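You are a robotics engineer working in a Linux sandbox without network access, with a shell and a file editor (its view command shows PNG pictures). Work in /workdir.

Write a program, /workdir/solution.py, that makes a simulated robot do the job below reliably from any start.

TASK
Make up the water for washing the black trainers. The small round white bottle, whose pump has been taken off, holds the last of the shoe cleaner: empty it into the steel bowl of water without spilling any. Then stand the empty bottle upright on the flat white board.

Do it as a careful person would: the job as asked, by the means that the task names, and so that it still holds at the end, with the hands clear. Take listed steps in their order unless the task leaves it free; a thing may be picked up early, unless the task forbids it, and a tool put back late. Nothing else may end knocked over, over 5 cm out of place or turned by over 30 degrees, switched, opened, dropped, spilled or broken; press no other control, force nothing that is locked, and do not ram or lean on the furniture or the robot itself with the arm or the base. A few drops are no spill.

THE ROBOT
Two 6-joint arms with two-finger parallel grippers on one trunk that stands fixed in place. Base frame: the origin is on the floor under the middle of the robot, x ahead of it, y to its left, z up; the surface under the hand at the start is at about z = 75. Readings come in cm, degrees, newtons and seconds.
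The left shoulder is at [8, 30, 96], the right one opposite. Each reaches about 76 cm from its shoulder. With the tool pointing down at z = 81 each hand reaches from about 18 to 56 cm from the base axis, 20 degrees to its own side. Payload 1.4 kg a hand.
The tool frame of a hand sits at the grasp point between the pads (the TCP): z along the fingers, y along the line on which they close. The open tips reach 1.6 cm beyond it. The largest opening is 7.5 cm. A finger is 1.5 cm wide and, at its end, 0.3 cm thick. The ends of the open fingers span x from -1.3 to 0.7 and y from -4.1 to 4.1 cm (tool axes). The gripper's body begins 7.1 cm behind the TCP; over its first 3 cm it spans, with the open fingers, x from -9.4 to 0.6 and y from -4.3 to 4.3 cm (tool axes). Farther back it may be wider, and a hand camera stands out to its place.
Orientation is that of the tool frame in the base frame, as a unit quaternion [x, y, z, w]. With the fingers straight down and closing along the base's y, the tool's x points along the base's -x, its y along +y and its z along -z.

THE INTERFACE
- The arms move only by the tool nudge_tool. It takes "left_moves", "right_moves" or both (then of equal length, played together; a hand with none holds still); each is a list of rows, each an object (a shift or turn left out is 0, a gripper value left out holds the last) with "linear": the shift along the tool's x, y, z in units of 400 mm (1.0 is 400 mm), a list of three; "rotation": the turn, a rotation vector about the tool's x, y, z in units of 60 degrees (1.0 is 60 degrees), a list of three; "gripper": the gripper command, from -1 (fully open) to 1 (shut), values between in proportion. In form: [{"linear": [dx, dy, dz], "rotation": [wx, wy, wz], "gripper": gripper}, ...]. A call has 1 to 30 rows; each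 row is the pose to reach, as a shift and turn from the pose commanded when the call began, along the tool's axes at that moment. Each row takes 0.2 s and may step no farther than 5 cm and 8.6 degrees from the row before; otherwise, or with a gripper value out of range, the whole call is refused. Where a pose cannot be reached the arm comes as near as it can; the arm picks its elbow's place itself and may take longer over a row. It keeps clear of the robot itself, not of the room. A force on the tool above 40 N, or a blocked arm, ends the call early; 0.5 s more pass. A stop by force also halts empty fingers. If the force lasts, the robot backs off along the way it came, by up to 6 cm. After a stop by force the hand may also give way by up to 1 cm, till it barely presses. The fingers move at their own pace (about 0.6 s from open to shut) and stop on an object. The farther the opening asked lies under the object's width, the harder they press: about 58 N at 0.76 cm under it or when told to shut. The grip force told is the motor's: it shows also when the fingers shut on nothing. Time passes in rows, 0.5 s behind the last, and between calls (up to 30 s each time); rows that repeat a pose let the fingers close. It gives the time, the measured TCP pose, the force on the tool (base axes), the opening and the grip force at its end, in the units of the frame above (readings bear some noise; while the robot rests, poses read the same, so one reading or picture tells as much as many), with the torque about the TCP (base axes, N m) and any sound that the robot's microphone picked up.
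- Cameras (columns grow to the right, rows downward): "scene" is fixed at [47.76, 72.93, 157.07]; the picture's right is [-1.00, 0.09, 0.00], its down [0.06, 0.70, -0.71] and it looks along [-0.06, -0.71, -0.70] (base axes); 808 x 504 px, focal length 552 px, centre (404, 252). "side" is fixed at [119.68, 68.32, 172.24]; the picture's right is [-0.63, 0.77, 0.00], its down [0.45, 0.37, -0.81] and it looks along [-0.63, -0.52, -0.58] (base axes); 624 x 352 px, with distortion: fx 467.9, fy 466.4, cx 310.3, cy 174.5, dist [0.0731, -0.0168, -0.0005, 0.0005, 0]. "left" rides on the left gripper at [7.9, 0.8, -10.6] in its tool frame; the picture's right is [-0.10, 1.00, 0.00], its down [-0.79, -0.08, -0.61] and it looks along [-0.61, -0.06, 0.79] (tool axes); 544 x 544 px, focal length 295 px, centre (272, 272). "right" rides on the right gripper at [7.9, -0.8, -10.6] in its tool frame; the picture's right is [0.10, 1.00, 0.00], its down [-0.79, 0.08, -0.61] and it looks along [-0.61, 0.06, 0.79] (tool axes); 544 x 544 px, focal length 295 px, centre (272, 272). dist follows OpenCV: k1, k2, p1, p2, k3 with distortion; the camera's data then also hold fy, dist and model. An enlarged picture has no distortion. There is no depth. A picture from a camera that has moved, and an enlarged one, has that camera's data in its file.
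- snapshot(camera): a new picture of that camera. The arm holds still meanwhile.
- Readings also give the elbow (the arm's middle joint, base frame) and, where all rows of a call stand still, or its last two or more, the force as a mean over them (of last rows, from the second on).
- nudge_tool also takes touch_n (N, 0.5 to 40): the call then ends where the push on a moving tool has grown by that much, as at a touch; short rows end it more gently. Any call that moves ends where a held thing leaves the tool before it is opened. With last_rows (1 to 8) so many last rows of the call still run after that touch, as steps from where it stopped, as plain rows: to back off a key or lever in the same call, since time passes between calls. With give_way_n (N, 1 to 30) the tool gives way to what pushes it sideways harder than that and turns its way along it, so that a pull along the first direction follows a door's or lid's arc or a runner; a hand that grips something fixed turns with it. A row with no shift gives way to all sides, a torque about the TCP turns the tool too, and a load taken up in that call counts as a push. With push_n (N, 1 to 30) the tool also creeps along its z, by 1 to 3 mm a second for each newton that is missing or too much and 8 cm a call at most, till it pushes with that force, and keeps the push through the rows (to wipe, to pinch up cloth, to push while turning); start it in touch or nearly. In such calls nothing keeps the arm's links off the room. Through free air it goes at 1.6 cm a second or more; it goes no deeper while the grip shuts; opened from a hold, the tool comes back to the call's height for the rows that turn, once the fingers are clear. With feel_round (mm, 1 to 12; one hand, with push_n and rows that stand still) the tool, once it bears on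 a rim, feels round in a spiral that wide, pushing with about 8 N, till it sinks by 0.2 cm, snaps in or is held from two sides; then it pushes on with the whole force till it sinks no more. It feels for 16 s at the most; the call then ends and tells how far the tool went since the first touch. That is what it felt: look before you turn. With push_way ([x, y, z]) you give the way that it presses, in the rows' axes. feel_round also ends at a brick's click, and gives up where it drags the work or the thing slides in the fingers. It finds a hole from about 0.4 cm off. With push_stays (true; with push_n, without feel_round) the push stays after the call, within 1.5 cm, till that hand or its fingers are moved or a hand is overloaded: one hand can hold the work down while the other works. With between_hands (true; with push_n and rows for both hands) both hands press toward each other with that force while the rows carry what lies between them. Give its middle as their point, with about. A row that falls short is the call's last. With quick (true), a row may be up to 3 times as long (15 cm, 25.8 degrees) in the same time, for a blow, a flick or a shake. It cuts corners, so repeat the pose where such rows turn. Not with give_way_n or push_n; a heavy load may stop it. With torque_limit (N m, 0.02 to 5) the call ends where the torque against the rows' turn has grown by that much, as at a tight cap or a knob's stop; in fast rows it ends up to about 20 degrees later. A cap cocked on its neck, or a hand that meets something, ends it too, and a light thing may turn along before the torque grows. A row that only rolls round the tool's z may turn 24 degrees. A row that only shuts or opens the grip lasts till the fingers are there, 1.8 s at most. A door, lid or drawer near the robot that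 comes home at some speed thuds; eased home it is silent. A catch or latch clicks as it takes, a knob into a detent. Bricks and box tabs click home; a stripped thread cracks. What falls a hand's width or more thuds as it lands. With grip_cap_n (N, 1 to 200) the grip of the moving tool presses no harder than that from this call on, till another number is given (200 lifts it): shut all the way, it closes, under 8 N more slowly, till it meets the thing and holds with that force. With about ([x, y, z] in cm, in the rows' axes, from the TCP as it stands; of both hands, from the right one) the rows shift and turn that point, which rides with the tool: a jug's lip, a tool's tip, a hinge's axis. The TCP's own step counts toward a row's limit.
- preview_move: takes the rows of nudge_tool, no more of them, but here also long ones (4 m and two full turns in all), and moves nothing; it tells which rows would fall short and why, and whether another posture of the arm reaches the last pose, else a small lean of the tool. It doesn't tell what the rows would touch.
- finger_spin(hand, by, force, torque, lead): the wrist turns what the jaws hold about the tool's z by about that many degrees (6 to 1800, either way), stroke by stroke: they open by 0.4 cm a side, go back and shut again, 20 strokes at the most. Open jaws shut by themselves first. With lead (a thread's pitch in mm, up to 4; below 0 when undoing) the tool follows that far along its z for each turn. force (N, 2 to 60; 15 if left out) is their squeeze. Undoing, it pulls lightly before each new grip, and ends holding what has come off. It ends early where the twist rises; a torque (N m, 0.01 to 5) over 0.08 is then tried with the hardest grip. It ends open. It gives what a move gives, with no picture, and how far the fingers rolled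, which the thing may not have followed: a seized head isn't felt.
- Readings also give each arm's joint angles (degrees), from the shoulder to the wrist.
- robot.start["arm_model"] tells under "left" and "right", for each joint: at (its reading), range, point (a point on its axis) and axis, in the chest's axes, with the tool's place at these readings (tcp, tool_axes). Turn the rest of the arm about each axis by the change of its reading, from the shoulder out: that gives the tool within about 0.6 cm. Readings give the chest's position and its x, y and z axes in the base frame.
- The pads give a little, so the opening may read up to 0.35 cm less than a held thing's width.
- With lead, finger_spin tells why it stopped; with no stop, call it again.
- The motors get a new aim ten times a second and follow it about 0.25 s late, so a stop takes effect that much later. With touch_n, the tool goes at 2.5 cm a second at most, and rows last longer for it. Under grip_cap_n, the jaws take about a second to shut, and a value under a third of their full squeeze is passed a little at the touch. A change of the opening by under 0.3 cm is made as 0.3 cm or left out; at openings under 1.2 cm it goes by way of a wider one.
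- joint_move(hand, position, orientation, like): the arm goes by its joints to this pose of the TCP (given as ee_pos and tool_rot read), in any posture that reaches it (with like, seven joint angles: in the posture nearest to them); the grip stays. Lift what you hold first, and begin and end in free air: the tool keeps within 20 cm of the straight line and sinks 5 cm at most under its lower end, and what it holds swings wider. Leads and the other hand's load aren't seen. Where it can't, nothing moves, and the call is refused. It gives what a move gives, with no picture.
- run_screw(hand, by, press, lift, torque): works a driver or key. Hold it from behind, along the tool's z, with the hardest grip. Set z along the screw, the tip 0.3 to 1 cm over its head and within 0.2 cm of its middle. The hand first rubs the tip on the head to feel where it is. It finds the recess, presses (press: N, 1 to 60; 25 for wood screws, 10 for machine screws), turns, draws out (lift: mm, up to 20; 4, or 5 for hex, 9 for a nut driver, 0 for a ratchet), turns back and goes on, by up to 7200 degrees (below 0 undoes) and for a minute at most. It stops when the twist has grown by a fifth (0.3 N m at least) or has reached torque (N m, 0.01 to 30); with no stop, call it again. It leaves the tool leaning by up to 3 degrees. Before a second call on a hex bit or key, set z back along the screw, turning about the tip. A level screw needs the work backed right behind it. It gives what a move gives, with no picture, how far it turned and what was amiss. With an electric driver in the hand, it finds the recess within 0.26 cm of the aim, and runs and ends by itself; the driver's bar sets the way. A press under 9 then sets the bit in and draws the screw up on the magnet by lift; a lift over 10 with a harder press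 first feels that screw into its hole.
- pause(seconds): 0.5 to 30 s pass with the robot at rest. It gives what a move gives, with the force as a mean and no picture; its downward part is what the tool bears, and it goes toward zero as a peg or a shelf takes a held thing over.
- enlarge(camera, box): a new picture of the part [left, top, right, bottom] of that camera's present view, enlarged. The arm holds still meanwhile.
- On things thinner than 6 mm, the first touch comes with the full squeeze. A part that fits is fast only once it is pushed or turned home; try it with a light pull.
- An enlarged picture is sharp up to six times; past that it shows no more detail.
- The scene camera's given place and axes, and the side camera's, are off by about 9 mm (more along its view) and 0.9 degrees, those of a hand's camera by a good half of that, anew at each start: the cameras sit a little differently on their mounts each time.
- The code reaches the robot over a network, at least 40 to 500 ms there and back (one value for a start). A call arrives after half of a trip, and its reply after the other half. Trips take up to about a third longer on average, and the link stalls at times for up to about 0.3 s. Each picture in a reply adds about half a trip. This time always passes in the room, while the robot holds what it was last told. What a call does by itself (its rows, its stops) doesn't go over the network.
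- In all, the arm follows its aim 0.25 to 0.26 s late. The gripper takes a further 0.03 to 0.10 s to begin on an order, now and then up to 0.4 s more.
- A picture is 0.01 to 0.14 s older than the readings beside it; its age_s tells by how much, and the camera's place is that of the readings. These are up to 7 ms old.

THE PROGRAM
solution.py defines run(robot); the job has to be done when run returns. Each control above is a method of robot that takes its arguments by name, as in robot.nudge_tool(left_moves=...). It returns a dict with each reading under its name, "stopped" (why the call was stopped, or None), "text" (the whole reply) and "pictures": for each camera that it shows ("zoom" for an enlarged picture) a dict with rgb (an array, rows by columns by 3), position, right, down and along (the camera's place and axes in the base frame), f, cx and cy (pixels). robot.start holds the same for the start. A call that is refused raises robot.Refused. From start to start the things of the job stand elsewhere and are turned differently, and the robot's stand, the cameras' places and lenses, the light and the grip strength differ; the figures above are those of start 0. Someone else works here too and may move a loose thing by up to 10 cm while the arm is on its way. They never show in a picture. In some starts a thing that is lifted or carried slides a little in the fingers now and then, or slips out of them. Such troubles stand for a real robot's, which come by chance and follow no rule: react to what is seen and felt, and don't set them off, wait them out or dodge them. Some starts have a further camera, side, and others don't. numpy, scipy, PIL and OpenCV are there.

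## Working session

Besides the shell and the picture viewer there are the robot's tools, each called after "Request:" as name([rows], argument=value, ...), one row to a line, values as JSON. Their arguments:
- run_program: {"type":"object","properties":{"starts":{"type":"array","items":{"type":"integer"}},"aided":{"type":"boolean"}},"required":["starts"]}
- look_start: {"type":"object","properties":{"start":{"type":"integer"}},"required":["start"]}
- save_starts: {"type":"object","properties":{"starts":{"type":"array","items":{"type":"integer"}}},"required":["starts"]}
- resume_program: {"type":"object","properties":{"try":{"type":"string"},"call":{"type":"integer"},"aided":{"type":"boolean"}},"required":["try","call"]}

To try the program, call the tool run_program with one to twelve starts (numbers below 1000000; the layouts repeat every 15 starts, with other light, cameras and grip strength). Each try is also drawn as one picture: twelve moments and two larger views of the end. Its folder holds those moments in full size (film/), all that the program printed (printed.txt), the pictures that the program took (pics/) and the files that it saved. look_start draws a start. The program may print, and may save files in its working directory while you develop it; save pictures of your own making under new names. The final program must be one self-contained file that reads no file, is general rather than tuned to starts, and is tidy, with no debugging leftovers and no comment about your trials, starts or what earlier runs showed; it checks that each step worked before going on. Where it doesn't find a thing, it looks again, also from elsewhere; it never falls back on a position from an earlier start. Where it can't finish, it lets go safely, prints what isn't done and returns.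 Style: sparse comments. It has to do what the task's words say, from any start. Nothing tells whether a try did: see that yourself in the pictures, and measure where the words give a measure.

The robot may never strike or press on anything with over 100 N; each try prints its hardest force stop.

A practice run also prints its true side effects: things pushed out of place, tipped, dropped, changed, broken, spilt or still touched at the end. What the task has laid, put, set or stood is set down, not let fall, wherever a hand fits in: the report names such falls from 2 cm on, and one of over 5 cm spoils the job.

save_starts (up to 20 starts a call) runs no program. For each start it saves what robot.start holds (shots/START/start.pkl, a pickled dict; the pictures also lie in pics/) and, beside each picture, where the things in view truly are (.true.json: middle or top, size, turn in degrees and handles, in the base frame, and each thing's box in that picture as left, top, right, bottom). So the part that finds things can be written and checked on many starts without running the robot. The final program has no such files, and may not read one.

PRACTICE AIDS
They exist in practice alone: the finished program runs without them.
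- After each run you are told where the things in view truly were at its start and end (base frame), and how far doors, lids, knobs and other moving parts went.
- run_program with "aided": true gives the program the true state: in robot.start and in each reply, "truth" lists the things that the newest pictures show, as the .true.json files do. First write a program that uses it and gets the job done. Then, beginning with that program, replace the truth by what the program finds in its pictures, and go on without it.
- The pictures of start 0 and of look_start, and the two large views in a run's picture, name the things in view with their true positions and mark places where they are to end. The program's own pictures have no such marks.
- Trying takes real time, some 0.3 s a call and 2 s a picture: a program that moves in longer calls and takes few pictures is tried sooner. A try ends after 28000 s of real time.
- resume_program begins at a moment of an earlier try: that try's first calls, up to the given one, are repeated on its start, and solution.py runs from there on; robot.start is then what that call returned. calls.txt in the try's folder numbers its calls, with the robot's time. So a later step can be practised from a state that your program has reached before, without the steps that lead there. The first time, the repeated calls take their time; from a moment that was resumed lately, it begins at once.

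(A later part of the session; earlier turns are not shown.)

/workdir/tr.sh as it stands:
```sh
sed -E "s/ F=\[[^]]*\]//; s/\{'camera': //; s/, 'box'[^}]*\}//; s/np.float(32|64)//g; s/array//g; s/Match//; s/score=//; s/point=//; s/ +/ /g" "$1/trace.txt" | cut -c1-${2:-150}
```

Request:
run_program(starts=[30,31,32,33,34,35,36,37,38,39,40,41], aided=true)

```text
start 30: the program ran to its end; ended at 1290 s after 419 calls; force stops 0; side effects: foam bottle tipped; picture: runs/008_start30/film.png
truly, at the start (base frame, cm): foam cleaner bottle middle [31.7, -21.3, 81.2], turned 50.0 degrees; steel bowl middle [63.7, -4.4, 79.8], turned 90.0 degrees; white shelf board middle [34.9, 25.9, 76.1], turned -171.0 degrees; pump collar middle [43.1, -38.0, 78.4], turned 142.0 degrees; foam cleaner pump middle [51.2, -36.8, 76.3], slid to -0.0 (shut 0.0, open 1.3); stiff nylon shoe brush middle [62.5, -30.8, 76.8], turned 99.0 degrees; horsehair shoe brush middle [62.1, -37.6, 77.2], turned 99.0 degrees; narrow detail brush middle [63.2, -22.7, 75.5], turned 107.0 degrees; laptop lid middle [67.8, 36.8, 86.6], turned to 111.0 degrees (shut 0.0, open 111.0); red sole brush middle [62.6, 10.9, 77.0], turned 78.0 degrees; tongue of the black left trainer middle [64.8, -48.1, 83.8], turned to -0.0 degrees (shut 0.0, open 50.0); black left trainer middle [64.6, -47.9, 81.1], turned 98.0 degrees; laptop esc key middle [71.9, 22.0, 76.5], slid to -0.0 (shut 0.0, open 0.2); laptop f one key middle [72.4, 23.8, 76.5], slid to -0.0 (shut 0.0, open 0.2); laptop f two key middle [72.9, 25.6, 76.5], slid to -0.0 (shut 0.0, open 0.2); laptop f three key middle [73.4, 27.4, 76.5], slid to -0.0 (shut 0.0, open 0.2)
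truly, at the end (base frame, cm): foam cleaner bottle middle [25.7, 20.6, 79.6], turned -157.0 degrees; steel bowl middle [63.7, -4.4, 79.8], turned 90.0 degrees; white shelf board middle [34.9, 25.9, 76.1], turned -171.0 degrees; pump collar middle [43.1, -38.0, 78.4], turned 142.0 degrees; foam cleaner pump middle [51.2, -36.8, 76.3], slid to -0.0 (shut 0.0, open 1.3); narrow detail brush middle [63.2, -22.7, 75.5], turned 107.0 degrees; stiff nylon shoe brush middle [62.5, -30.8, 76.8], turned 99.0 degrees; horsehair shoe brush middle [62.1, -37.6, 77.2], turned 99.0 degrees; tongue of the black left trainer middle [64.8, -48.1, 83.8], turned to -0.0 degrees (shut 0.0, open 50.0); black left trainer middle [64.6, -47.9, 81.1], turned 98.0 degrees; red sole brush middle [62.6, 10.9, 77.0], turned 78.0 degrees
truly, parts that move: foam cleaner pump slides from 0 (shut) to 13 (open) mm: -0 at the start, -0 to -0 on the way, -0 at the end; laptop lid turns from 0 (shut) to 111 (open) degrees: 111 at the start, 111 to 111 on the way, 111 at the end; tongue of the black left trainer turns from 0 (shut) to 50 (open) degrees: -0 at the start, -0 to -0 on the way, -0 at the end; laptop esc key slides from 0 (shut) to 2 (open) mm: -0 at the start, -0 to -0 on the way, -0 at the end; laptop f one key slides from 0 (shut) to 2 (open) mm: -0 at the start, -0 to -0 on the way, -0 at the end; laptop f two key slides from 0 (shut) to 2 (open) mm: -0 at the start, -0 to -0 on the way, -0 at the end; laptop f three key slides from 0 (shut) to 2 (open) mm: -0 at the start, -0 to -0 on the way, -0 at the end; laptop f four key slides from 0 (shut) to 2 (open) mm: -0 at the start, -0 to -0 on the way, -0 at the end
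Setback: there is still cleaner in the bottle
Setback: the bottle was not found
Setback: the bottle was not found
Setback: the bottle was not found
Setback: the bottle was not found
Setback: the bottle was not found
Setback: the bottle was not found
Setback: the bottle was not found
Setback: the bottle is not where it seemed to be
Setback: the bottle is not where it seemed to be
Setback: the bottle was not found
Setback: the bottle is not where it seemed to be
Not done: standing the bottle on the board.

start 31: the program ran to its end; ended at 106 s after 52 calls; force stops 0; side effects: none; picture: runs/008_start31/film.png
truly, at the start (base frame, cm): foam cleaner bottle middle [44.7, -31.1, 81.2], turned 9.0 degrees; steel bowl middle [68.7, -4.4, 79.8], turned 90.0 degrees; white shelf board middle [39.4, 3.1, 76.1], turned 68.0 degrees; pump collar middle [48.0, -34.0, 78.4], turned -107.0 degrees; foam cleaner pump middle [56.3, -34.9, 76.7], slid to -0.0 (shut 0.0, open 1.3); stiff nylon shoe brush middle [67.5, -30.8, 76.8], turned 99.0 degrees; horsehair shoe brush middle [67.1, -37.6, 77.2], turned 99.0 degrees; narrow detail brush middle [68.2, -22.7, 75.5], turned 107.0 degrees; red sole brush middle [67.6, 10.9, 77.0], turned 78.0 degrees; laptop lid middle [72.8, 36.8, 86.6], turned to 111.0 degrees (shut 0.0, open 111.0); tongue of the black left trainer middle [69.8, -48.1, 83.8], turned to -0.0 degrees (shut 0.0, open 50.0); black left trainer middle [69.6, -47.9, 81.1], turned 98.0 degrees; laptop esc key middle [76.9, 22.0, 76.5], slid to -0.0 (shut 0.0, open 0.2); laptop f one key middle [77.4, 23.8, 76.5], slid to -0.0 (shut 0.0, open 0.2); laptop f two key middle [77.9, 25.6, 76.5], slid to -0.0 (shut 0.0, open 0.2); laptop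 f three key middle [78.4, 27.4, 76.5], slid to -0.0 (shut 0.0, open 0.2)
truly, at the end (base frame, cm): foam cleaner bottle middle [40.2, 4.1, 83.4], turned 71.0 degrees; steel bowl middle [68.7, -4.4, 79.8], turned 90.0 degrees; white shelf board middle [39.4, 3.1, 76.1], turned 68.0 degrees
truly, parts that move: foam cleaner pump slides from 0 (shut) to 13 (open) mm: -0 at the start, -0 to -0 on the way, -0 at the end; laptop lid turns from 0 (shut) to 111 (open) degrees: 111 at the start, 111 to 111 on the way, 111 at the end; tongue of the black left trainer turns from 0 (shut) to 50 (open) degrees: -0 at the start, -0 to -0 on the way, -0 at the end; laptop esc key slides from 0 (shut) to 2 (open) mm: -0 at the start, -0 to -0 on the way, -0 at the end; laptop f one key slides from 0 (shut) to 2 (open) mm: -0 at the start, -0 to -0 on the way, -0 at the end; laptop f two key slides from 0 (shut) to 2 (open) mm: -0 at the start, -0 to -0 on the way, -0 at the end; laptop f three key slides from 0 (shut) to 2 (open) mm: -0 at the start, -0 to -0 on the way, -0 at the end; laptop f four key slides from 0 (shut) to 2 (open) mm: -0 at the start, -0 to -0 on the way, -0 at the end
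Done: the cleaner is in the bowl and the bottle stands on the board.

start 32: the program ran to its end; ended at 104 s after 51 calls; force stops 0; side effects: none; picture: runs/008_start32/film.png
truly, at the start (base frame, cm): foam cleaner bottle middle [35.4, -28.6, 81.2], turned 142.0 degrees; steel bowl middle [68.7, -4.4, 79.8], turned 90.0 degrees; white shelf board middle [44.8, 9.0, 76.1], turned -87.0 degrees; pump collar middle [48.1, -38.0, 78.4], turned 142.0 degrees; foam cleaner pump middle [56.2, -36.8, 76.3], slid to -0.0 (shut 0.0, open 1.3); stiff nylon shoe brush middle [67.5, -30.8, 76.8], turned 99.0 degrees; horsehair shoe brush middle [67.1, -37.6, 77.2], turned 99.0 degrees; narrow detail brush middle [68.2, -22.7, 75.5], turned 107.0 degrees; red sole brush middle [67.6, 10.9, 77.0], turned 78.0 degrees; laptop lid middle [72.8, 36.8, 86.6], turned to 111.0 degrees (shut 0.0, open 111.0); tongue of the black left trainer middle [69.8, -48.1, 83.8], turned to -0.0 degrees (shut 0.0, open 50.0); black left trainer middle [69.6, -47.9, 81.1], turned 98.0 degrees; laptop esc key middle [76.9, 22.0, 76.5], slid to -0.0 (shut 0.0, open 0.2); laptop f one key middle [77.4, 23.8, 76.5], slid to -0.0 (shut 0.0, open 0.2); laptop f two key middle [77.9, 25.6, 76.5], slid to -0.0 (shut 0.0, open 0.2); laptop f three key middle [78.4, 27.4, 76.5], slid to -0.0 (shut 0.0, open 0.2)
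truly, at the end (base frame, cm): foam cleaner bottle middle [45.2, 9.8, 83.4], turned -146.0 degrees; steel bowl middle [68.7, -4.4, 79.8], turned 90.0 degrees; white shelf board middle [44.8, 9.0, 76.1], turned -87.0 degrees
truly, parts that move: foam cleaner pump slides from 0 (shut) to 13 (open) mm: -0 at the start, -0 to -0 on the way, -0 at the end; laptop lid turns from 0 (shut) to 111 (open) degrees: 111 at the start, 111 to 111 on the way, 111 at the end; tongue of the black left trainer turns from 0 (shut) to 50 (open) degrees: -0 at the start, -0 to -0 on the way, -0 at the end; laptop esc key slides from 0 (shut) to 2 (open) mm: -0 at the start, -0 to -0 on the way, -0 at the end; laptop f one key slides from 0 (shut) to 2 (open) mm: -0 at the start, -0 to -0 on the way, -0 at the end; laptop f two key slides from 0 (shut) to 2 (open) mm: -0 at the start, -0 to -0 on the way, -0 at the end; laptop f three key slides from 0 (shut) to 2 (open) mm: -0 at the start, -0 to -0 on the way, -0 at the end; laptop f four key slides from 0 (shut) to 2 (open) mm: -0 at the start, -0 to -0 on the way, -0 at the end
Done: the cleaner is in the bowl and the bottle stands on the board.

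start 33: the program ran to its end; ended at 674 s after 335 calls; force stops 0; side effects: none; picture: runs/008_start33/film.png
truly, at the start (base frame, cm): foam cleaner bottle middle [39.6, -20.2, 81.2], turned 58.0 degrees; steel bowl middle [68.7, -4.4, 79.8], turned 90.0 degrees; white shelf board middle [39.2, 5.5, 76.1], turned -2.0 degrees; pump collar middle [48.1, -38.0, 78.4], turned 142.0 degrees; foam cleaner pump middle [56.2, -36.8, 76.3], slid to -0.0 (shut 0.0, open 1.3); stiff nylon shoe brush middle [67.5, -30.8, 76.8], turned 99.0 degrees; horsehair shoe brush middle [67.1, -37.6, 77.2], turned 99.0 degrees; narrow detail brush middle [68.2, -22.7, 75.5], turned 107.0 degrees; red sole brush middle [67.6, 10.9, 77.0], turned 78.0 degrees; laptop lid middle [72.8, 36.8, 86.6], turned to 111.0 degrees (shut 0.0, open 111.0); tongue of the black left trainer middle [69.8, -48.1, 83.8], turned to -0.0 degrees (shut 0.0, open 50.0); black left trainer middle [69.6, -47.9, 81.1], turned 98.0 degrees; laptop esc key middle [76.9, 22.0, 76.5], slid to -0.0 (shut 0.0, open 0.2); laptop f one key middle [77.4, 23.8, 76.5], slid to -0.0 (shut 0.0, open 0.2); laptop f two key middle [77.9, 25.6, 76.5], slid to -0.0 (shut 0.0, open 0.2); laptop f three key middle [78.4, 27.4, 76.5], slid to -0.0 (shut 0.0, open 0.2)
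truly, at the end (base frame, cm): foam cleaner bottle middle [41.4, 3.4, 83.4], turned 99.0 degrees; steel bowl middle [68.7, -4.4, 79.8], turned 90.0 degrees; white shelf board middle [39.2, 5.5, 76.1], turned -2.0 degrees; red sole brush middle [67.6, 10.9, 77.0], turned 78.0 degrees; pump collar middle [48.1, -38.0, 78.4], turned 142.0 degrees
truly, parts that move: foam cleaner pump slides from 0 (shut) to 13 (open) mm: -0 at the start, -0 to -0 on the way, -0 at the end; laptop lid turns from 0 (shut) to 111 (open) degrees: 111 at the start, 111 to 111 on the way, 111 at the end; tongue of the black left trainer turns from 0 (shut) to 50 (open) degrees: -0 at the start, -0 to -0 on the way, -0 at the end; laptop esc key slides from 0 (shut) to 2 (open) mm: -0 at the start, -0 to -0 on the way, -0 at the end; laptop f one key slides from 0 (shut) to 2 (open) mm: -0 at the start, -0 to -0 on the way, -0 at the end; laptop f two key slides from 0 (shut) to 2 (open) mm: -0 at the start, -0 to -0 on the way, -0 at the end; laptop f three key slides from 0 (shut) to 2 (open) mm: -0 at the start, -0 to -0 on the way, -0 at the end; laptop f four key slides from 0 (shut) to 2 (open) mm: -0 at the start, -0 to -0 on the way, -0 at the end
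Not done: standing the bottle on the board.

start 34: the program ran to its end; ended at 97 s after 46 calls; force stops 0; side effects: none; picture: runs/008_start34/film.png
truly, at the start (base frame, cm): foam cleaner bottle middle [28.7, -10.2, 81.2], turned 156.0 degrees; steel bowl middle [63.7, 0.6, 79.8], turned 90.0 degrees; white shelf board middle [32.7, 13.3, 76.1], turned 179.0 degrees; pump collar middle [43.1, -33.0, 78.4], turned 142.0 degrees; foam cleaner pump middle [51.2, -31.8, 76.3], slid to -0.0 (shut 0.0, open 1.3); horsehair shoe brush middle [62.1, -32.6, 77.2], turned 99.0 degrees; stiff nylon shoe brush middle [62.5, -25.8, 76.8], turned 99.0 degrees; red sole brush middle [62.6, 15.9, 77.0], turned 78.0 degrees; tongue of the black left trainer middle [64.8, -43.1, 83.8], turned to -0.0 degrees (shut 0.0, open 50.0); narrow detail brush middle [63.2, -17.7, 75.5], turned 107.0 degrees; laptop lid middle [67.8, 41.8, 86.6], turned to 111.0 degrees (shut 0.0, open 111.0); black left trainer middle [64.6, -42.9, 81.1], turned 98.0 degrees; long-handled scouring brush middle [78.2, 18.8, 76.7], turned 83.0 degrees; laptop caps key middle [77.4, 26.2, 76.5], slid to -0.0 (shut 0.0, open 0.2); laptop shift key middle [79.4, 26.2, 76.5], slid to -0.0 (shut 0.0, open 0.2)
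truly, at the end (base frame, cm): foam cleaner bottle middle [32.2, 12.2, 83.4], turned 176.0 degrees; steel bowl middle [63.7, 0.7, 79.8], turned 90.0 degrees; white shelf board middle [32.7, 13.3, 76.1], turned 179.0 degrees; pump collar middle [43.1, -33.0, 78.4], turned 142.0 degrees
truly, parts that move: foam cleaner pump slides from 0 (shut) to 13 (open) mm: -0 at the start, -0 to -0 on the way, -0 at the end; tongue of the black left trainer turns from 0 (shut) to 50 (open) degrees: -0 at the start, -0 to -0 on the way, -0 at the end; laptop lid turns from 0 (shut) to 111 (open) degrees: 111 at the start, 111 to 111 on the way, 111 at the end; laptop caps key slides from 0 (shut) to 2 (open) mm: -0 at the start, -0 to -0 on the way, -0 at the end; laptop shift key slides from 0 (shut) to 2 (open) mm: -0 at the start, -0 to -0 on the way, -0 at the end; tongue of the black right trainer turns from 0 (shut) to 50 (open) degrees: -0 at the start, -0 to -0 on the way, -0 at the end; laptop grave key slides from 0 (shut) to 2 (open) mm: -0 at the start, -0 to -0 on the way, -0 at the end; laptop esc key slides from 0 (shut) to 2 (open) mm: -0 at the start, -0 to -0 on the way, -0 at the end
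Done: the cleaner is in the bowl and the bottle stands on the board.

start 35: the program ran to its end; ended at 109 s after 51 calls; force stops 0; side effects: none; picture: runs/008_start35/film.png
truly, at the start (base frame, cm): foam cleaner bottle middle [48.1, -26.7, 81.2], turned -15.0 degrees; steel bowl middle [68.7, -4.4, 79.8], turned 90.0 degrees; white shelf board middle [38.3, 4.7, 76.1], turned 70.0 degrees; pump collar middle [48.1, -38.0, 78.4], turned 142.0 degrees; foam cleaner pump middle [56.2, -36.8, 76.3], slid to -0.0 (shut 0.0, open 1.3); stiff nylon shoe brush middle [67.5, -30.8, 76.8], turned 99.0 degrees; horsehair shoe brush middle [67.1, -37.6, 77.2], turned 99.0 degrees; narrow detail brush middle [68.2, -22.7, 75.5], turned 107.0 degrees; red sole brush middle [67.6, 10.9, 77.0], turned 78.0 degrees; laptop lid middle [72.8, 36.8, 86.6], turned to 111.0 degrees (shut 0.0, open 111.0); tongue of the black left trainer middle [69.8, -48.1, 83.8], turned to -0.0 degrees (shut 0.0, open 50.0); black left trainer middle [69.6, -47.9, 81.1], turned 98.0 degrees; laptop esc key middle [76.9, 22.0, 76.5], slid to -0.0 (shut 0.0, open 0.2); laptop f one key middle [77.4, 23.8, 76.5], slid to -0.0 (shut 0.0, open 0.2); laptop f two key middle [77.9, 25.6, 76.5], slid to -0.0 (shut 0.0, open 0.2); laptop f three key middle [78.4, 27.4, 76.5], slid to -0.0 (shut 0.0, open 0.2)
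truly, at the end (base frame, cm): foam cleaner bottle middle [40.4, 7.2, 83.4], turned 29.0 degrees; steel bowl middle [68.7, -4.4, 79.8], turned 90.0 degrees; white shelf board middle [38.3, 4.7, 76.1], turned 70.0 degrees
truly, parts that move: foam cleaner pump slides from 0 (shut) to 13 (open) mm: -0 at the start, -0 to -0 on the way, -0 at the end; laptop lid turns from 0 (shut) to 111 (open) degrees: 111 at the start, 111 to 111 on the way, 111 at the end; tongue of the black left trainer turns from 0 (shut) to 50 (open) degrees: -0 at the start, -0 to -0 on the way, -0 at the end; laptop esc key slides from 0 (shut) to 2 (open) mm: -0 at the start, -0 to -0 on the way, -0 at the end; laptop f one key slides from 0 (shut) to 2 (open) mm: -0 at the start, -0 to -0 on the way, -0 at the end; laptop f two key slides from 0 (shut) to 2 (open) mm: -0 at the start, -0 to -0 on the way, -0 at the end; laptop f three key slides from 0 (shut) to 2 (open) mm: -0 at the start, -0 to -0 on the way, -0 at the end; laptop f four key slides from 0 (shut) to 2 (open) mm: -0 at the start, -0 to -0 on the way, -0 at the end
Done: the cleaner is in the bowl and the bottle stands on the board.

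start 36: the program ran to its end; ended at 108 s after 50 calls; force stops 0; side effects: none; picture: runs/008_start36/film.png
truly, at the start (base frame, cm): foam cleaner bottle middle [47.8, -19.2, 81.2], turned -165.0 degrees; steel bowl middle [68.7, -9.4, 79.8], turned 90.0 degrees; white shelf board middle [40.3, 3.5, 76.1], turned -103.0 degrees; pump collar middle [48.1, -43.0, 78.4], turned 142.0 degrees; foam cleaner pump middle [56.2, -41.8, 76.3], slid to -0.0 (shut 0.0, open 1.3); narrow detail brush middle [68.2, -27.7, 75.5], turned 107.0 degrees; stiff nylon shoe brush middle [67.5, -35.8, 76.8], turned 99.0 degrees; horsehair shoe brush middle [67.1, -42.6, 77.2], turned 99.0 degrees; laptop lid middle [72.8, 31.8, 86.6], turned to 111.0 degrees (shut 0.0, open 111.0); red sole brush middle [67.6, 5.9, 77.0], turned 78.0 degrees; tongue of the black left trainer middle [69.8, -53.1, 83.8], turned to -0.0 degrees (shut 0.0, open 50.0); black left trainer middle [69.6, -52.9, 81.1], turned 98.0 degrees; laptop f one key middle [77.4, 18.8, 76.5], slid to -0.0 (shut 0.0, open 0.2); laptop f two key middle [77.9, 20.6, 76.5], slid to -0.0 (shut 0.0, open 0.2); laptop esc key middle [76.9, 17.0, 76.5], slid to -0.0 (shut 0.0, open 0.2); laptop f three key middle [78.4, 22.4, 76.5], slid to -0.0 (shut 0.0, open 0.2)
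truly, at the end (base frame, cm): foam cleaner bottle middle [41.3, 3.6, 83.4], turned -132.0 degrees; steel bowl middle [68.7, -9.4, 79.8], turned 90.0 degrees; white shelf board middle [40.3, 3.5, 76.1], turned -103.0 degrees
truly, parts that move: foam cleaner pump slides from 0 (shut) to 13 (open) mm: -0 at the start, -0 to -0 on the way, -0 at the end; laptop lid turns from 0 (shut) to 111 (open) degrees: 111 at the start, 111 to 111 on the way, 111 at the end; tongue of the black left trainer turns from 0 (shut) to 50 (open) degrees: -0 at the start, -0 to -0 on the way, -0 at the end; laptop f one key slides from 0 (shut) to 2 (open) mm: -0 at the start, -0 to -0 on the way, -0 at the end; laptop f two key slides from 0 (shut) to 2 (open) mm: -0 at the start, -0 to -0 on the way, -0 at the end; laptop esc key slides from 0 (shut) to 2 (open) mm: -0 at the start, -0 to -0 on the way, -0 at the end; laptop f three key slides from 0 (shut) to 2 (open) mm: -0 at the start, -0 to -0 on the way, -0 at the end; laptop f four key slides from 0 (shut) to 2 (open) mm: -0 at the start, -0 to -0 on the way, -0 at the end
Done: the cleaner is in the bowl and the bottle stands on the board.

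start 37: the program ran to its end; ended at 105 s after 49 calls; force stops 0; side effects: none; picture: runs/008_start37/film.png
truly, at the start (base frame, cm): foam cleaner bottle middle [40.0, -22.2, 81.2], turned 9.0 degrees; steel bowl middle [68.7, -4.4, 79.8], turned 90.0 degrees; white shelf board middle [39.3, 15.0, 76.1], turned 72.0 degrees; pump collar middle [48.1, -38.0, 78.4], turned 142.0 degrees; foam cleaner pump middle [56.2, -36.8, 76.3], slid to -0.0 (shut 0.0, open 1.3); stiff nylon shoe brush middle [67.5, -30.8, 76.8], turned 99.0 degrees; horsehair shoe brush middle [67.1, -37.6, 77.2], turned 99.0 degrees; narrow detail brush middle [68.2, -22.7, 75.5], turned 107.0 degrees; red sole brush middle [67.6, 10.9, 77.0], turned 78.0 degrees; laptop lid middle [72.8, 36.8, 86.6], turned to 111.0 degrees (shut 0.0, open 111.0); tongue of the black left trainer middle [69.8, -48.1, 83.8], turned to -0.0 degrees (shut 0.0, open 50.0); black left trainer middle [69.6, -47.9, 81.1], turned 98.0 degrees; long-handled scouring brush middle [83.2, 13.8, 76.7], turned 83.0 degrees; laptop tab key middle [80.4, 21.5, 76.5], slid to -0.0 (shut 0.0, open 0.2); laptop q key middle [81.0, 23.7, 76.5], slid to -0.0 (shut 0.0, open 0.2); laptop w key middle [81.5, 25.6, 76.5], slid to -0.0 (shut 0.0, open 0.2)
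truly, at the end (base frame, cm): foam cleaner bottle middle [40.9, 14.7, 83.4], turned 67.0 degrees; steel bowl middle [68.7, -4.4, 79.8], turned 90.0 degrees; white shelf board middle [39.3, 15.0, 76.1], turned 72.0 degrees; pump collar middle [48.1, -38.0, 78.4], turned 142.0 degrees
truly, parts that move: foam cleaner pump slides from 0 (shut) to 13 (open) mm: -0 at the start, -0 to -0 on the way, -0 at the end; laptop lid turns from 0 (shut) to 111 (open) degrees: 111 at the start, 111 to 111 on the way, 111 at the end; tongue of the black left trainer turns from 0 (shut) to 50 (open) degrees: -0 at the start, -0 to -0 on the way, -0 at the end; laptop tab key slides from 0 (shut) to 2 (open) mm: -0 at the start, -0 to -0 on the way, -0 at the end; laptop q key slides from 0 (shut) to 2 (open) mm: -0 at the start, -0 to -0 on the way, -0 at the end; laptop w key slides from 0 (shut) to 2 (open) mm: -0 at the start, -0 to -0 on the way, -0 at the end; tongue of the black right trainer turns from 0 (shut) to 50 (open) degrees: -0 at the start, -0 to -0 on the way, -0 at the end; laptop caps key slides from 0 (shut) to 2 (open) mm: -0 at the start, -0 to -0 on the way, -0 at the end
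Setback: the right arm fell short of its aim
Done: the cleaner is in the bowl and the bottle stands on the board.

start 38: the program ran to its end; ended at 104 s after 50 calls; force stops 0; side effects: none; picture: runs/008_start38/film.png
truly, at the start (base frame, cm): foam cleaner bottle middle [49.4, -21.4, 81.2], turned 84.0 degrees; steel bowl middle [73.7, -4.4, 79.8], turned 90.0 degrees; white shelf board middle [48.2, 7.1, 76.1], turned 91.0 degrees; pump collar middle [53.1, -38.0, 78.4], turned 142.0 degrees; foam cleaner pump middle [61.2, -36.8, 76.3], slid to -0.0 (shut 0.0, open 1.3); stiff nylon shoe brush middle [72.5, -30.8, 76.8], turned 99.0 degrees; horsehair shoe brush middle [72.1, -37.6, 77.2], turned 99.0 degrees; narrow detail brush middle [73.2, -22.7, 75.5], turned 107.0 degrees; red sole brush middle [72.6, 10.9, 77.0], turned 78.0 degrees; laptop lid middle [77.8, 36.8, 86.6], turned to 111.0 degrees (shut 0.0, open 111.0); tongue of the black left trainer middle [74.8, -48.1, 83.8], turned to -0.0 degrees (shut 0.0, open 50.0); black left trainer middle [74.6, -47.9, 81.1], turned 98.0 degrees
truly, at the end (base frame, cm): foam cleaner bottle middle [49.0, 6.7, 83.4], turned 129.0 degrees; steel bowl middle [73.7, -4.4, 79.8], turned 90.0 degrees; white shelf board middle [48.2, 7.1, 76.1], turned 91.0 degrees
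truly, parts that move: foam cleaner pump slides from 0 (shut) to 13 (open) mm: -0 at the start, -0 to -0 on the way, -0 at the end; laptop lid turns from 0 (shut) to 111 (open) degrees: 111 at the start, 111 to 111 on the way, 111 at the end; tongue of the black left trainer turns from 0 (shut) to 50 (open) degrees: -0 at the start, -0 to -0 on the way, -0 at the end; tongue of the black right trainer turns from 0 (shut) to 50 (open) degrees: -0 at the start, -0 to -0 on the way, -0 at the end; laptop esc key slides from 0 (shut) to 2 (open) mm: -0 at the start, -0 to -0 on the way, -0 at the end; laptop grave key slides from 0 (shut) to 2 (open) mm: -0 at the start, -0 to -0 on the way, -0 at the end; laptop tab key slides from 0 (shut) to 2 (open) mm: -0 at the start, -0 to -0 on the way, -0 at the end; laptop caps key slides from 0 (shut) to 2 (open) mm: -0 at the start, -0 to -0 on the way, -0 at the end
Done: the cleaner is in the bowl and the bottle stands on the board.

start 39: the program ran to its end; ended at 111 s after 54 calls; force stops 0; side effects: none; picture: runs/008_start39/film.png
truly, at the start (base frame, cm): foam cleaner bottle middle [53.0, -17.1, 81.2], turned 39.0 degrees; steel bowl middle [68.7, 0.6, 79.8], turned 90.0 degrees; white shelf board middle [38.4, 29.6, 76.1], turned -79.0 degrees; pump collar middle [48.1, -33.0, 78.4], turned 142.0 degrees; foam cleaner pump middle [56.2, -31.8, 76.3], slid to -0.0 (shut 0.0, open 1.3); horsehair shoe brush middle [67.1, -32.6, 77.2], turned 99.0 degrees; red sole brush middle [67.6, 15.9, 77.0], turned 78.0 degrees; stiff nylon shoe brush middle [67.5, -25.8, 76.8], turned 99.0 degrees; narrow detail brush middle [68.2, -17.7, 75.5], turned 107.0 degrees; tongue of the black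 left trainer middle [69.8, -43.1, 83.8], turned to -0.0 degrees (shut 0.0, open 50.0); laptop lid middle [72.8, 41.8, 86.6], turned to 111.0 degrees (shut 0.0, open 111.0); black left trainer middle [69.6, -42.9, 81.1], turned 98.0 degrees; long-handled scouring brush middle [83.2, 18.8, 76.7], turned 83.0 degrees; laptop grave key middle [78.4, 26.5, 76.5], slid to -0.0 (shut 0.0, open 0.2); laptop one key middle [78.9, 28.4, 76.5], slid to -0.0 (shut 0.0, open 0.2); laptop two key middle [79.4, 30.2, 76.5], slid to -0.0 (shut 0.0, open 0.2)
truly, at the end (base frame, cm): foam cleaner bottle middle [35.5, 18.8, 83.4], turned 98.0 degrees; steel bowl middle [68.7, 0.6, 79.8], turned 90.0 degrees; white shelf board middle [38.4, 29.6, 76.1], turned -79.0 degrees
truly, parts that move: foam cleaner pump slides from 0 (shut) to 13 (open) mm: -0 at the start, -0 to -0 on the way, -0 at the end; tongue of the black left trainer turns from 0 (shut) to 50 (open) degrees: -0 at the start, -0 to -0 on the way, -0 at the end; laptop lid turns from 0 (shut) to 111 (open) degrees: 111 at the start, 111 to 111 on the way, 111 at the end; laptop grave key slides from 0 (shut) to 2 (open) mm: -0 at the start, -0 to -0 on the way, -0 at the end; laptop one key slides from 0 (shut) to 2 (open) mm: -0 at the start, -0 to -0 on the way, -0 at the end; laptop two key slides from 0 (shut) to 2 (open) mm: -0 at the start, -0 to -0 on the way, -0 at the end; laptop three key slides from 0 (shut) to 2 (open) mm: -0 at the start, -0 to -0 on the way, -0 at the end; tongue of the black right trainer turns from 0 (shut) to 50 (open) degrees: -0 at the start, -0 to -0 on the way, -0 at the end
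Done: the cleaner is in the bowl and the bottle stands on the board.

start 40: the program ran to its end; ended at 115 s after 52 calls; force stops 0; side effects: none; picture: runs/008_start40/film.png
truly, at the start (base frame, cm): foam cleaner bottle middle [49.5, -29.2, 81.2], turned 62.0 degrees; steel bowl middle [68.7, -4.4, 79.8], turned 90.0 degrees; white shelf board middle [37.1, 10.0, 76.1], turned 101.0 degrees; red sole brush middle [67.6, 10.9, 77.0], turned 78.0 degrees; laptop lid middle [72.8, 36.8, 86.6], turned to 111.0 degrees (shut 0.0, open 111.0); pump collar middle [48.1, -38.0, 78.4], turned 142.0 degrees; foam cleaner pump middle [56.2, -36.8, 76.3], slid to -0.0 (shut 0.0, open 1.3); long-handled scouring brush middle [83.2, 13.8, 76.7], turned 83.0 degrees; laptop tab key middle [80.4, 21.5, 76.5], slid to -0.0 (shut 0.0, open 0.2); tongue of the black left trainer middle [69.8, -48.1, 83.8], turned to -0.0 degrees (shut 0.0, open 50.0)
truly, at the end (base frame, cm): foam cleaner bottle middle [37.9, 9.5, 83.4], turned 115.0 degrees; steel bowl middle [68.7, -4.4, 79.8], turned 90.0 degrees; white shelf board middle [37.1, 10.0, 76.1], turned 101.0 degrees
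truly, parts that move: laptop lid turns from 0 (shut) to 111 (open) degrees: 111 at the start, 111 to 111 on the way, 111 at the end; foam cleaner pump slides from 0 (shut) to 13 (open) mm: -0 at the start, -0 to -0 on the way, -0 at the end; laptop tab key slides from 0 (shut) to 2 (open) mm: -0 at the start, -0 to -0 on the way, -0 at the end; tongue of the black left trainer turns from 0 (shut) to 50 (open) degrees: -0 at the start, -0 to -0 on the way, -0 at the end; tongue of the black right trainer turns from 0 (shut) to 50 (open) degrees: -0 at the start, -0 to -0 on the way, -0 at the end; laptop caps key slides from 0 (shut) to 2 (open) mm: -0 at the start, -0 to -0 on the way, -0 at the end; laptop shift key slides from 0 (shut) to 2 (open) mm: -0 at the start, -0 to -0 on the way, -0 at the end; laptop space key slides from 0 (shut) to 2 (open) mm: -0 at the start, -0 to -0 on the way, -0 at the end
Done: the cleaner is in the bowl and the bottle stands on the board.

start 41: the program ran to its end; ended at 132 s after 60 calls; force stops 0; side effects: none; picture: runs/008_start41/film.png
truly, at the start (base frame, cm): foam cleaner bottle middle [54.6, -25.1, 81.2], turned 40.0 degrees; steel bowl middle [73.7, -9.4, 79.8], turned 90.0 degrees; white shelf board middle [49.3, 11.8, 76.1], turned 80.0 degrees; pump collar middle [53.1, -43.0, 78.4], turned 142.0 degrees; foam cleaner pump middle [61.2, -41.8, 76.3], slid to -0.0 (shut 0.0, open 1.3); narrow detail brush middle [73.2, -27.7, 75.5], turned 107.0 degrees; stiff nylon shoe brush middle [72.5, -35.8, 76.8], turned 99.0 degrees; horsehair shoe brush middle [72.1, -42.6, 77.2], turned 99.0 degrees; laptop lid middle [77.8, 31.8, 86.6], turned to 111.0 degrees (shut 0.0, open 111.0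); red sole brush middle [72.6, 5.9, 77.0], turned 78.0 degrees; tongue of the black left trainer middle [74.8, -53.1, 83.8], turned to -0.0 degrees (shut 0.0, open 50.0); black left trainer middle [74.6, -52.9, 81.1], turned 98.0 degrees
truly, at the end (base frame, cm): foam cleaner bottle middle [50.4, 4.4, 83.4], turned 80.0 degrees; steel bowl middle [73.7, -9.3, 79.8], turned 90.0 degrees; white shelf board middle [49.3, 11.8, 76.1], turned 80.0 degrees
truly, parts that move: foam cleaner pump slides from 0 (shut) to 13 (open) mm: -0 at the start, -0 to -0 on the way, -0 at the end; laptop lid turns from 0 (shut) to 111 (open) degrees: 111 at the start, 111 to 111 on the way, 111 at the end; tongue of the black left trainer turns from 0 (shut) to 50 (open) degrees: -0 at the start, -0 to -0 on the way, -0 at the end; tongue of the black right trainer turns from 0 (shut) to 50 (open) degrees: -0 at the start, -0 to -0 on the way, -0 at the end; laptop tab key slides from 0 (shut) to 2 (open) mm: -0 at the start, -0 to -0 on the way, -0 at the end; laptop caps key slides from 0 (shut) to 2 (open) mm: -0 at the start, -0 to -0 on the way, -0 at the end; laptop ctrl key slides from 0 (shut) to 2 (open) mm: -0 at the start, -0 to -0 on the way, -0 at the end; laptop shift key slides from 0 (shut) to 2 (open) mm: -0 at the start, -0 to -0 on the way, -0 at the end
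Setback: the right arm fell short of its aim
Done: the cleaner is in the bowl and the bottle stands on the board.
```

```bash
cd /workdir && sh tr.sh runs/008_start30 200 | head -90
```

```text
 #1 t=2.1 r attempt>get_clear>rise n=7 p=[39.63, -30.0, 96.16] w=7.49 g=0.1 B=[31.7, -21.3, 81.2] tilt 0 
 #2 t=4.1 l attempt>get_clear>rise n=7 p=[39.55, 30.33, 96.38] w=7.49 g=0.0 B=[31.7, -21.3, 81.2] tilt 0 
 #3 t=7.7 r attempt>survey>park>travel n=15 p=[17.9, -47.07, 105.23] w=7.49 g=0.0 B=[31.7, -21.3, 81.2] tilt 0 
 #4 t=11.1 l attempt>survey>park>travel n=14 p=[17.91, 47.03, 105.09] w=7.49 g=0.1 B=[31.7, -21.3, 81.2] tilt 0 
 #5 pic 'scene' start attempt>survey>fixed_views B=[31.7, -21.3, 81.2] tilt 0
 #6 pic 'side' start attempt>survey>fixed_views B=[31.7, -21.3, 81.2] tilt 0
 locate find_bowl ((1.2814171465536712), ([62. , -4.08, 84.6 ]), yaw=0.0) [(0.61, 2.1), (0.67, 3.9)]
 locate find_board ((0.21760498), ([32.15, 26.17, 77.2 ]), yaw=(9.0)) [(0.18, 3.2), (0.19, 5.0)]
 #7 t=17.9 r attempt>survey>seek>travel n=11 p=[32.73, -34.58, 103.33] w=7.49 g=0.1 B=[31.7, -21.3, 81.2] tilt 0 
 #8 pic 'right'} start attempt>survey>seek>look B=[31.7, -21.3, 81.2] tilt 0
 locate find_board ((0.21760498), ([32.15, 26.17, 77.2 ]), yaw=(9.0)) [(0.18, 3.2), (0.19, 5.0), (-0.01, 2.5)]
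 #9 t=24.9 r attempt>survey>seek>travel n=9 p=[44.67, -19.75, 99.89] w=7.49 g=0.1 B=[31.7, -21.3, 81.2] tilt 0 
 #10 pic 'right'} start attempt>survey>seek>look B=[31.7, -21.3, 81.2] tilt 0
 locate find_board ((0.21760498), ([32.15, 26.17, 77.2 ]), yaw=(9.0)) [(0.18, 3.2), (0.19, 5.0), (-0.01, 2.5), (0.05, 2.2)]
 #11 t=33.9 r attempt>survey>seek>travel n=10 p=[35.31, -1.4, 99.52] w=7.49 g=0.0 B=[31.7, -21.3, 81.2] tilt 0 
 #12 pic 'right'} start attempt>survey>seek>look B=[31.7, -21.3, 81.2] tilt 0
 locate find_board ((0.6796091), ([33.03, 23.75, 77.2 ]), yaw=(6.0)) [(0.18, 3.2), (0.19, 5.0), (-0.01, 2.5), (0.05, 2.2), (0.46, 3.9)]
 #13 t=47.2 r attempt>survey>seek>park>travel n=26 p=[17.92, -46.67, 105.15] w=7.49 g=0.0 B=[31.7, -21.3, 81.2] tilt 0 
 locate standing_bottles ((2.084963847716309), ([ 29.96, -22.87, 75. ]), yaw=0.0) [(1.06, 3.2), (1.03, 5.1)]
 #14 t=52.9 r attempt>pick_up>travel n=17 p=[27.83, -36.44, 100.93] w=7.49 g=0.0 B=[31.7, -21.3, 81.2] tilt 0 
 #15 t=56.9 r attempt>pick_up>travel n=17 p=[30.0, -19.56, 96.95] w=7.49 g=0.0 B=[31.7, -21.3, 81.2] tilt 0 
 #16 pic 'right'} start attempt>pick_up>sight_bottle>look B=[31.7, -21.3, 81.2] tilt 0
 sight ((0.8496000565235982), ([ 31.76, -22.87, 87.35]), yaw=0.0)
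 #17 t=58.7 r attempt>pick_up>travel n=3 p=[31.79, -22.55, 93.16] w=7.49 g=0.0 B=[31.7, -21.3, 81.2] tilt 0 
 #18 t=60.4 r attempt>pick_up>settle>line n=5 p=[31.93, -22.75, 89.16] w=7.49 g=0.0 B=[31.7, -21.3, 81.2] tilt 0 
 #19 pic 'right'} start attempt>pick_up>sight_bottle>look B=[31.7, -21.3, 81.2] tilt 0
 sight ((0.8879339719084558), ([ 32.24, -22.51, 87.35]), yaw=0.0)
 #20 t=61.4 r attempt>pick_up>settle>line n=1 p=[32.11, -22.74, 89.06] w=7.49 g=0.1 B=[31.7, -21.3, 81.2] tilt 0 
 #21 t=62.2 r attempt>pick_up>settle>line n=1 p=[32.34, -22.47, 89.3] w=7.49 g=0.0 B=[31.7, -21.3, 81.2] tilt 0 
 #22 pic 'right'} start attempt>pick_up>sight_bottle>look B=[31.7, -21.3, 81.2] tilt 0
 sight ((0.9162554003192621), ([ 32.24, -22.39, 87.35]), yaw=0.0)
 #23 t=64.7 r attempt>pick_up>settle>line n=8 p=[32.35, -22.42, 83.12] w=7.49 g=0.0 B=[31.7, -21.3, 81.2] tilt 0 
 #24 t=65.5 r attempt>pick_up>settle>line n=1 p=[32.25, -22.44, 82.76] w=7.49 g=0.0 B=[31.7, -21.3, 81.2] tilt 0 
 #25 pic 'right'} start attempt>pick_up>sight_bottle>look B=[31.7, -21.3, 81.2] tilt 0
 sight ((0.9697649674790076), ([ 32.6 , -22.03, 87.35]), yaw=0.0)
 #26 t=68.5 r attempt>pick_up>grip n=1 p=[32.15, -22.48, 82.64] w=4.29 g=12.0 B=[31.5, -21.4, 81.2] tilt 1 
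 #27 t=69.7 r attempt>pick_up>grip n=3 p=[32.11, -22.57, 82.64] w=3.67 g=7.4 B=[31.5, -21.5, 81.3] tilt 4 
 #28 t=70.9 r attempt>pick_up>grip n=3 p=[32.11, -22.58, 82.63] w=3.67 g=7.5 B=[31.5, -21.5, 81.3] tilt 4 
 #29 t=73.7 r attempt>pick_up>rise n=11 p=[32.23, -22.54, 94.99] w=3.67 g=7.3 B=[31.5, -21.3, 93.4] tilt 3 
 #30 pic 'right'} start attempt>pick_up>look B=[31.5, -21.3, 93.5] tilt 3
 inspect 0.74 (([ 2.71, -0.04, -4.33]), ([ 0.59, 0. , -0.81])) [0.18 0.21]
 #31 t=80.0 r attempt>pour>travel n=26 p=[62.85, 0.87, 93.85] w=3.51 g=9.4 B=[62.0, 2.9, 94.4] tilt 54 
 #32 pic 'scene' start attempt>pour>fixed_views B=[62.0, 2.9, 94.4] tilt 54
 #33 pic 'side' start attempt>pour>fixed_views B=[62.0, 2.9, 94.4] tilt 54
 #34 pic 'right'} start attempt>pour>look B=[62.0, 2.9, 94.4] tilt 54
 locate find_bowl ((1.5894264221524212), ([62.63, -5.08, 84.6 ]), yaw=0.0) [(0.15, 3.0), (0.49, 2.1), (0.76, 3.9), (0.19, 1.5)]
 #35 t=86.6 r attempt>pour>tip n=25 p=[67.18, 0.22, 91.15] w=3.51 g=9.3 B=[67.0, 2.1, 92.8] tilt 88 
 #36 t=92.2 r attempt>pour>tip n=25 p=[65.92, -2.39, 101.85] w=3.51 g=9.5 B=[64.1, -1.8, 105.0] tilt 136 
 #37 t=96.8 r attempt>pour>tip>wait n=0 p=[65.93, -2.37, 101.77] w=3.51 g=9.5 B=[64.1, -1.9, 104.9] tilt 136 
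 #38 t=102.4 r attempt>pour>tip n=25 p=[64.14, -0.28, 91.31] w=3.51 g=9.1 B=[63.8, 1.3, 91.7] tilt 50 
 #39 t=107.7 r attempt>stand_on_board>travel n=22 p=[44.16, 12.75, 92.51] w=3.51 g=9.4 B=[44.3, 14.9, 92.0] tilt 51 
 #40 t=112.9 r attempt>stand_on_board>travel n=22 p=[28.9, 22.7, 92.51] w=3.51 g=9.3 B=[27.6, 24.1, 90.7] tilt 23 
 #41 pic 'right'} start attempt>stand_on_board>look B=[27.6, 24.1, 90.7] tilt 23
 inspect 0.6 (([ 0.12, 0.06, -3.55]), ([ 0.65, 0. , -0.76])) [0.21 0.28]
Setback: there is still cleaner in the bottle
 #42 t=115.0 r attempt>get_clear>rise n=6 p=[27.42, 21.01, 91.36] w=3.51 g=9.4 B=[25.8, 21.9, 89.2] tilt 21 
 #43 t=118.9 r attempt>pour>travel n=16 p=[49.1, 12.7, 94.28] w=3.51 g=9.4 B=[49.0, 14.0, 92.8] tilt 28 
 #44 t=122.7 r attempt>pour>travel n=16 p=[66.09, -4.83, 94.21] w=3.51 g=9.9 B=[67.1, -4.4, 93.8] tilt 50 
 #45 pic 'scene' start attempt>pour>fixed_views B=[67.1, -4.5, 93.8] tilt 50
 #46 pic 'side' start attempt>pour>fixed_views B=[67.1, -4.5, 93.8] tilt 50
 #47 pic 'right'} start attempt>pour>look B=[67.1, -4.5, 93.8] tilt 50
 locate find_bowl ((1.3211746829095046), ([61.69, -4.23, 84.6 ]), yaw=0.0) [(0.15, 3.0), (0.48, 2.1), (0.51, 3.9), (0.18, 1.5)]
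 #48 t=129.4 r attempt>pour>tip n=26 p=[66.6, -4.09, 91.74] w=3.51 g=9.6 B=[68.2, -3.6, 92.8] tilt 75 
 #49 t=135.0 r attempt>pour>tip n=25 p=[65.81, -2.62, 100.94] w=3.51 g=9.6 B=[65.4, -2.3, 104.6] tilt 124 
 #50 t=139.6 r attempt>pour>tip>wait n=0 p=[65.79, -2.64, 100.88] w=3.51 g=9.1 B=[65.4, -2.3, 104.6] tilt 124 
 #51 t=145.4 r attempt>pour>tip n=26 p=[64.75, -4.1, 91.86] w=3.51 g=9.9 B=[65.8, -3.5, 91.4] tilt 48 
 #52 t=150.8 r attempt>stand_on_board>travel n=22 p=[26.73, 22.62, 96.39] w=3.51 g=9.4 B=[24.9, 24.9, 93.3] tilt 29 
 #53 pic 'right'} start attempt>stand_on_board>look B=[24.9, 24.9, 93.3] tilt 29
 inspect 0.63 (([-0.45, 0.06, -1.91]), ([ 0.6, 0. , -0.8])) [0.17 0.29]
 #54 pic 'scene' start attempt>stand_on_board>fixed_views B=[24.9, 24.9, 93.3] tilt 29
 #55 pic 'side' start attempt>stand_on_board>fixed_views B=[24.9, 24.9, 93.3] tilt 29
 locate find_board ((0.26099408), ([32.3 , 24.73, 77.2 ]), yaw=(6.0)) [(0.15, 3.0), (0.11, 3.2), (0.13, 4.5), (0.1, 2.9)]
 #56 t=160.0 r attempt>stand_on_board>retire>travel n=17 p=[39.99, 1.84, 98.75] w=3.51 g=9.8 B=[38.9, 3.9, 95.9] tilt 27 
 #57 t=163.9 r attempt>stand_on_board>retire>travel n=16 p=[32.96, -20.8, 96.47] w=3.51 g=9.5 B=[32.9, -19.8, 93.6] tilt 26 
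 #58 pic 'scene' start attempt>stand_on_board>fixed_views B=[32.9, -19.8, 93.6] tilt 26
 #59 pic 'side' start attempt>stand_on_board>fixed_views B=[32.9, -19.8, 93.6] tilt 26
 locate find_board ((0.19479066), ([66.31, 62.42, 77.2 ]), yaw=(69.0)) [(0.17, 3.2), (0.12, 4.5)]
 #60 t=169.8 l attempt>stand_on_board>seek>travel n=11 p=[32.7, 34.77, 103.25] w=7.49 g=0.1 B=[32.8, -19.8, 93.6] tilt 26 
 #61 pic 'left'} start attempt>stand_on_board>seek>look B=[32.8, -19.8, 93.6] tilt 26
 locate find_board ((0.67840606), ([34.06, 26.52, 77.2 ]), yaw=(9.0)) [(0.17, 3.2), (0.12, 4.5), (0.5, 2.6)]
 #62 t=177.1 l attempt>stand_on_board>seek>park>travel n=11 p=[18.2, 46.95, 105.37] w=7.49 g=0.0 B=[32.8, -19.8, 93.6] tilt 26 
 #63 t=182.5 r attempt>stand_on_board>travel n=22 p=[25.7, 21.81, 97.0] w=3.51 g=9.4 B=[24.0, 24.0, 93.8] tilt 26 
 #64 pic 'right'} start attempt>stand_on_board>look B=[24.0, 24.0, 93.8] tilt 26
 inspect 0.62 (([-0.46, 0.05, -1.92]), ([ 0.6, 0. , -0.8])) [0.18 0.27]
 #65 pic 'scene' start attempt>stand_on_board>fixed_views B=[24.0, 24.0, 93.8] tilt 26
 #66 pic 'side' start attempt>stand_on_board>fixed_views B=[24.0, 24.0, 93.8] tilt 26
 locate find_board ((0.31162292), ([32.66, 26.36, 77.2 ]), yaw=(9.0)) [(0.15, 3.0), (0.16, 3.2), (0.12, 4.5), (0.02, 3.0)]
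 #67 t=189.9 r attempt>stand_on_board>set_down>line n=9 p=[25.55, 21.97, 90.36] w=3.51 g=9.3 B=[23.9, 24.0, 87.1] tilt 25 
 #68 t=190.9 r attempt>stand_on_board>set_down>touch_down n=2 p=[25.55, 22.05, 89.75] w=3.51 g=9.6 B=[23.9, 24.1, 86.6] tilt 25 
 #69 t=191.9 r attempt>stand_on_board>set_down>touch_down n=2 p=[25.55, 22.11, 89.4] w=3.51 g=9.5 B=[23.9, 24.1, 86.2] tilt 25 
```

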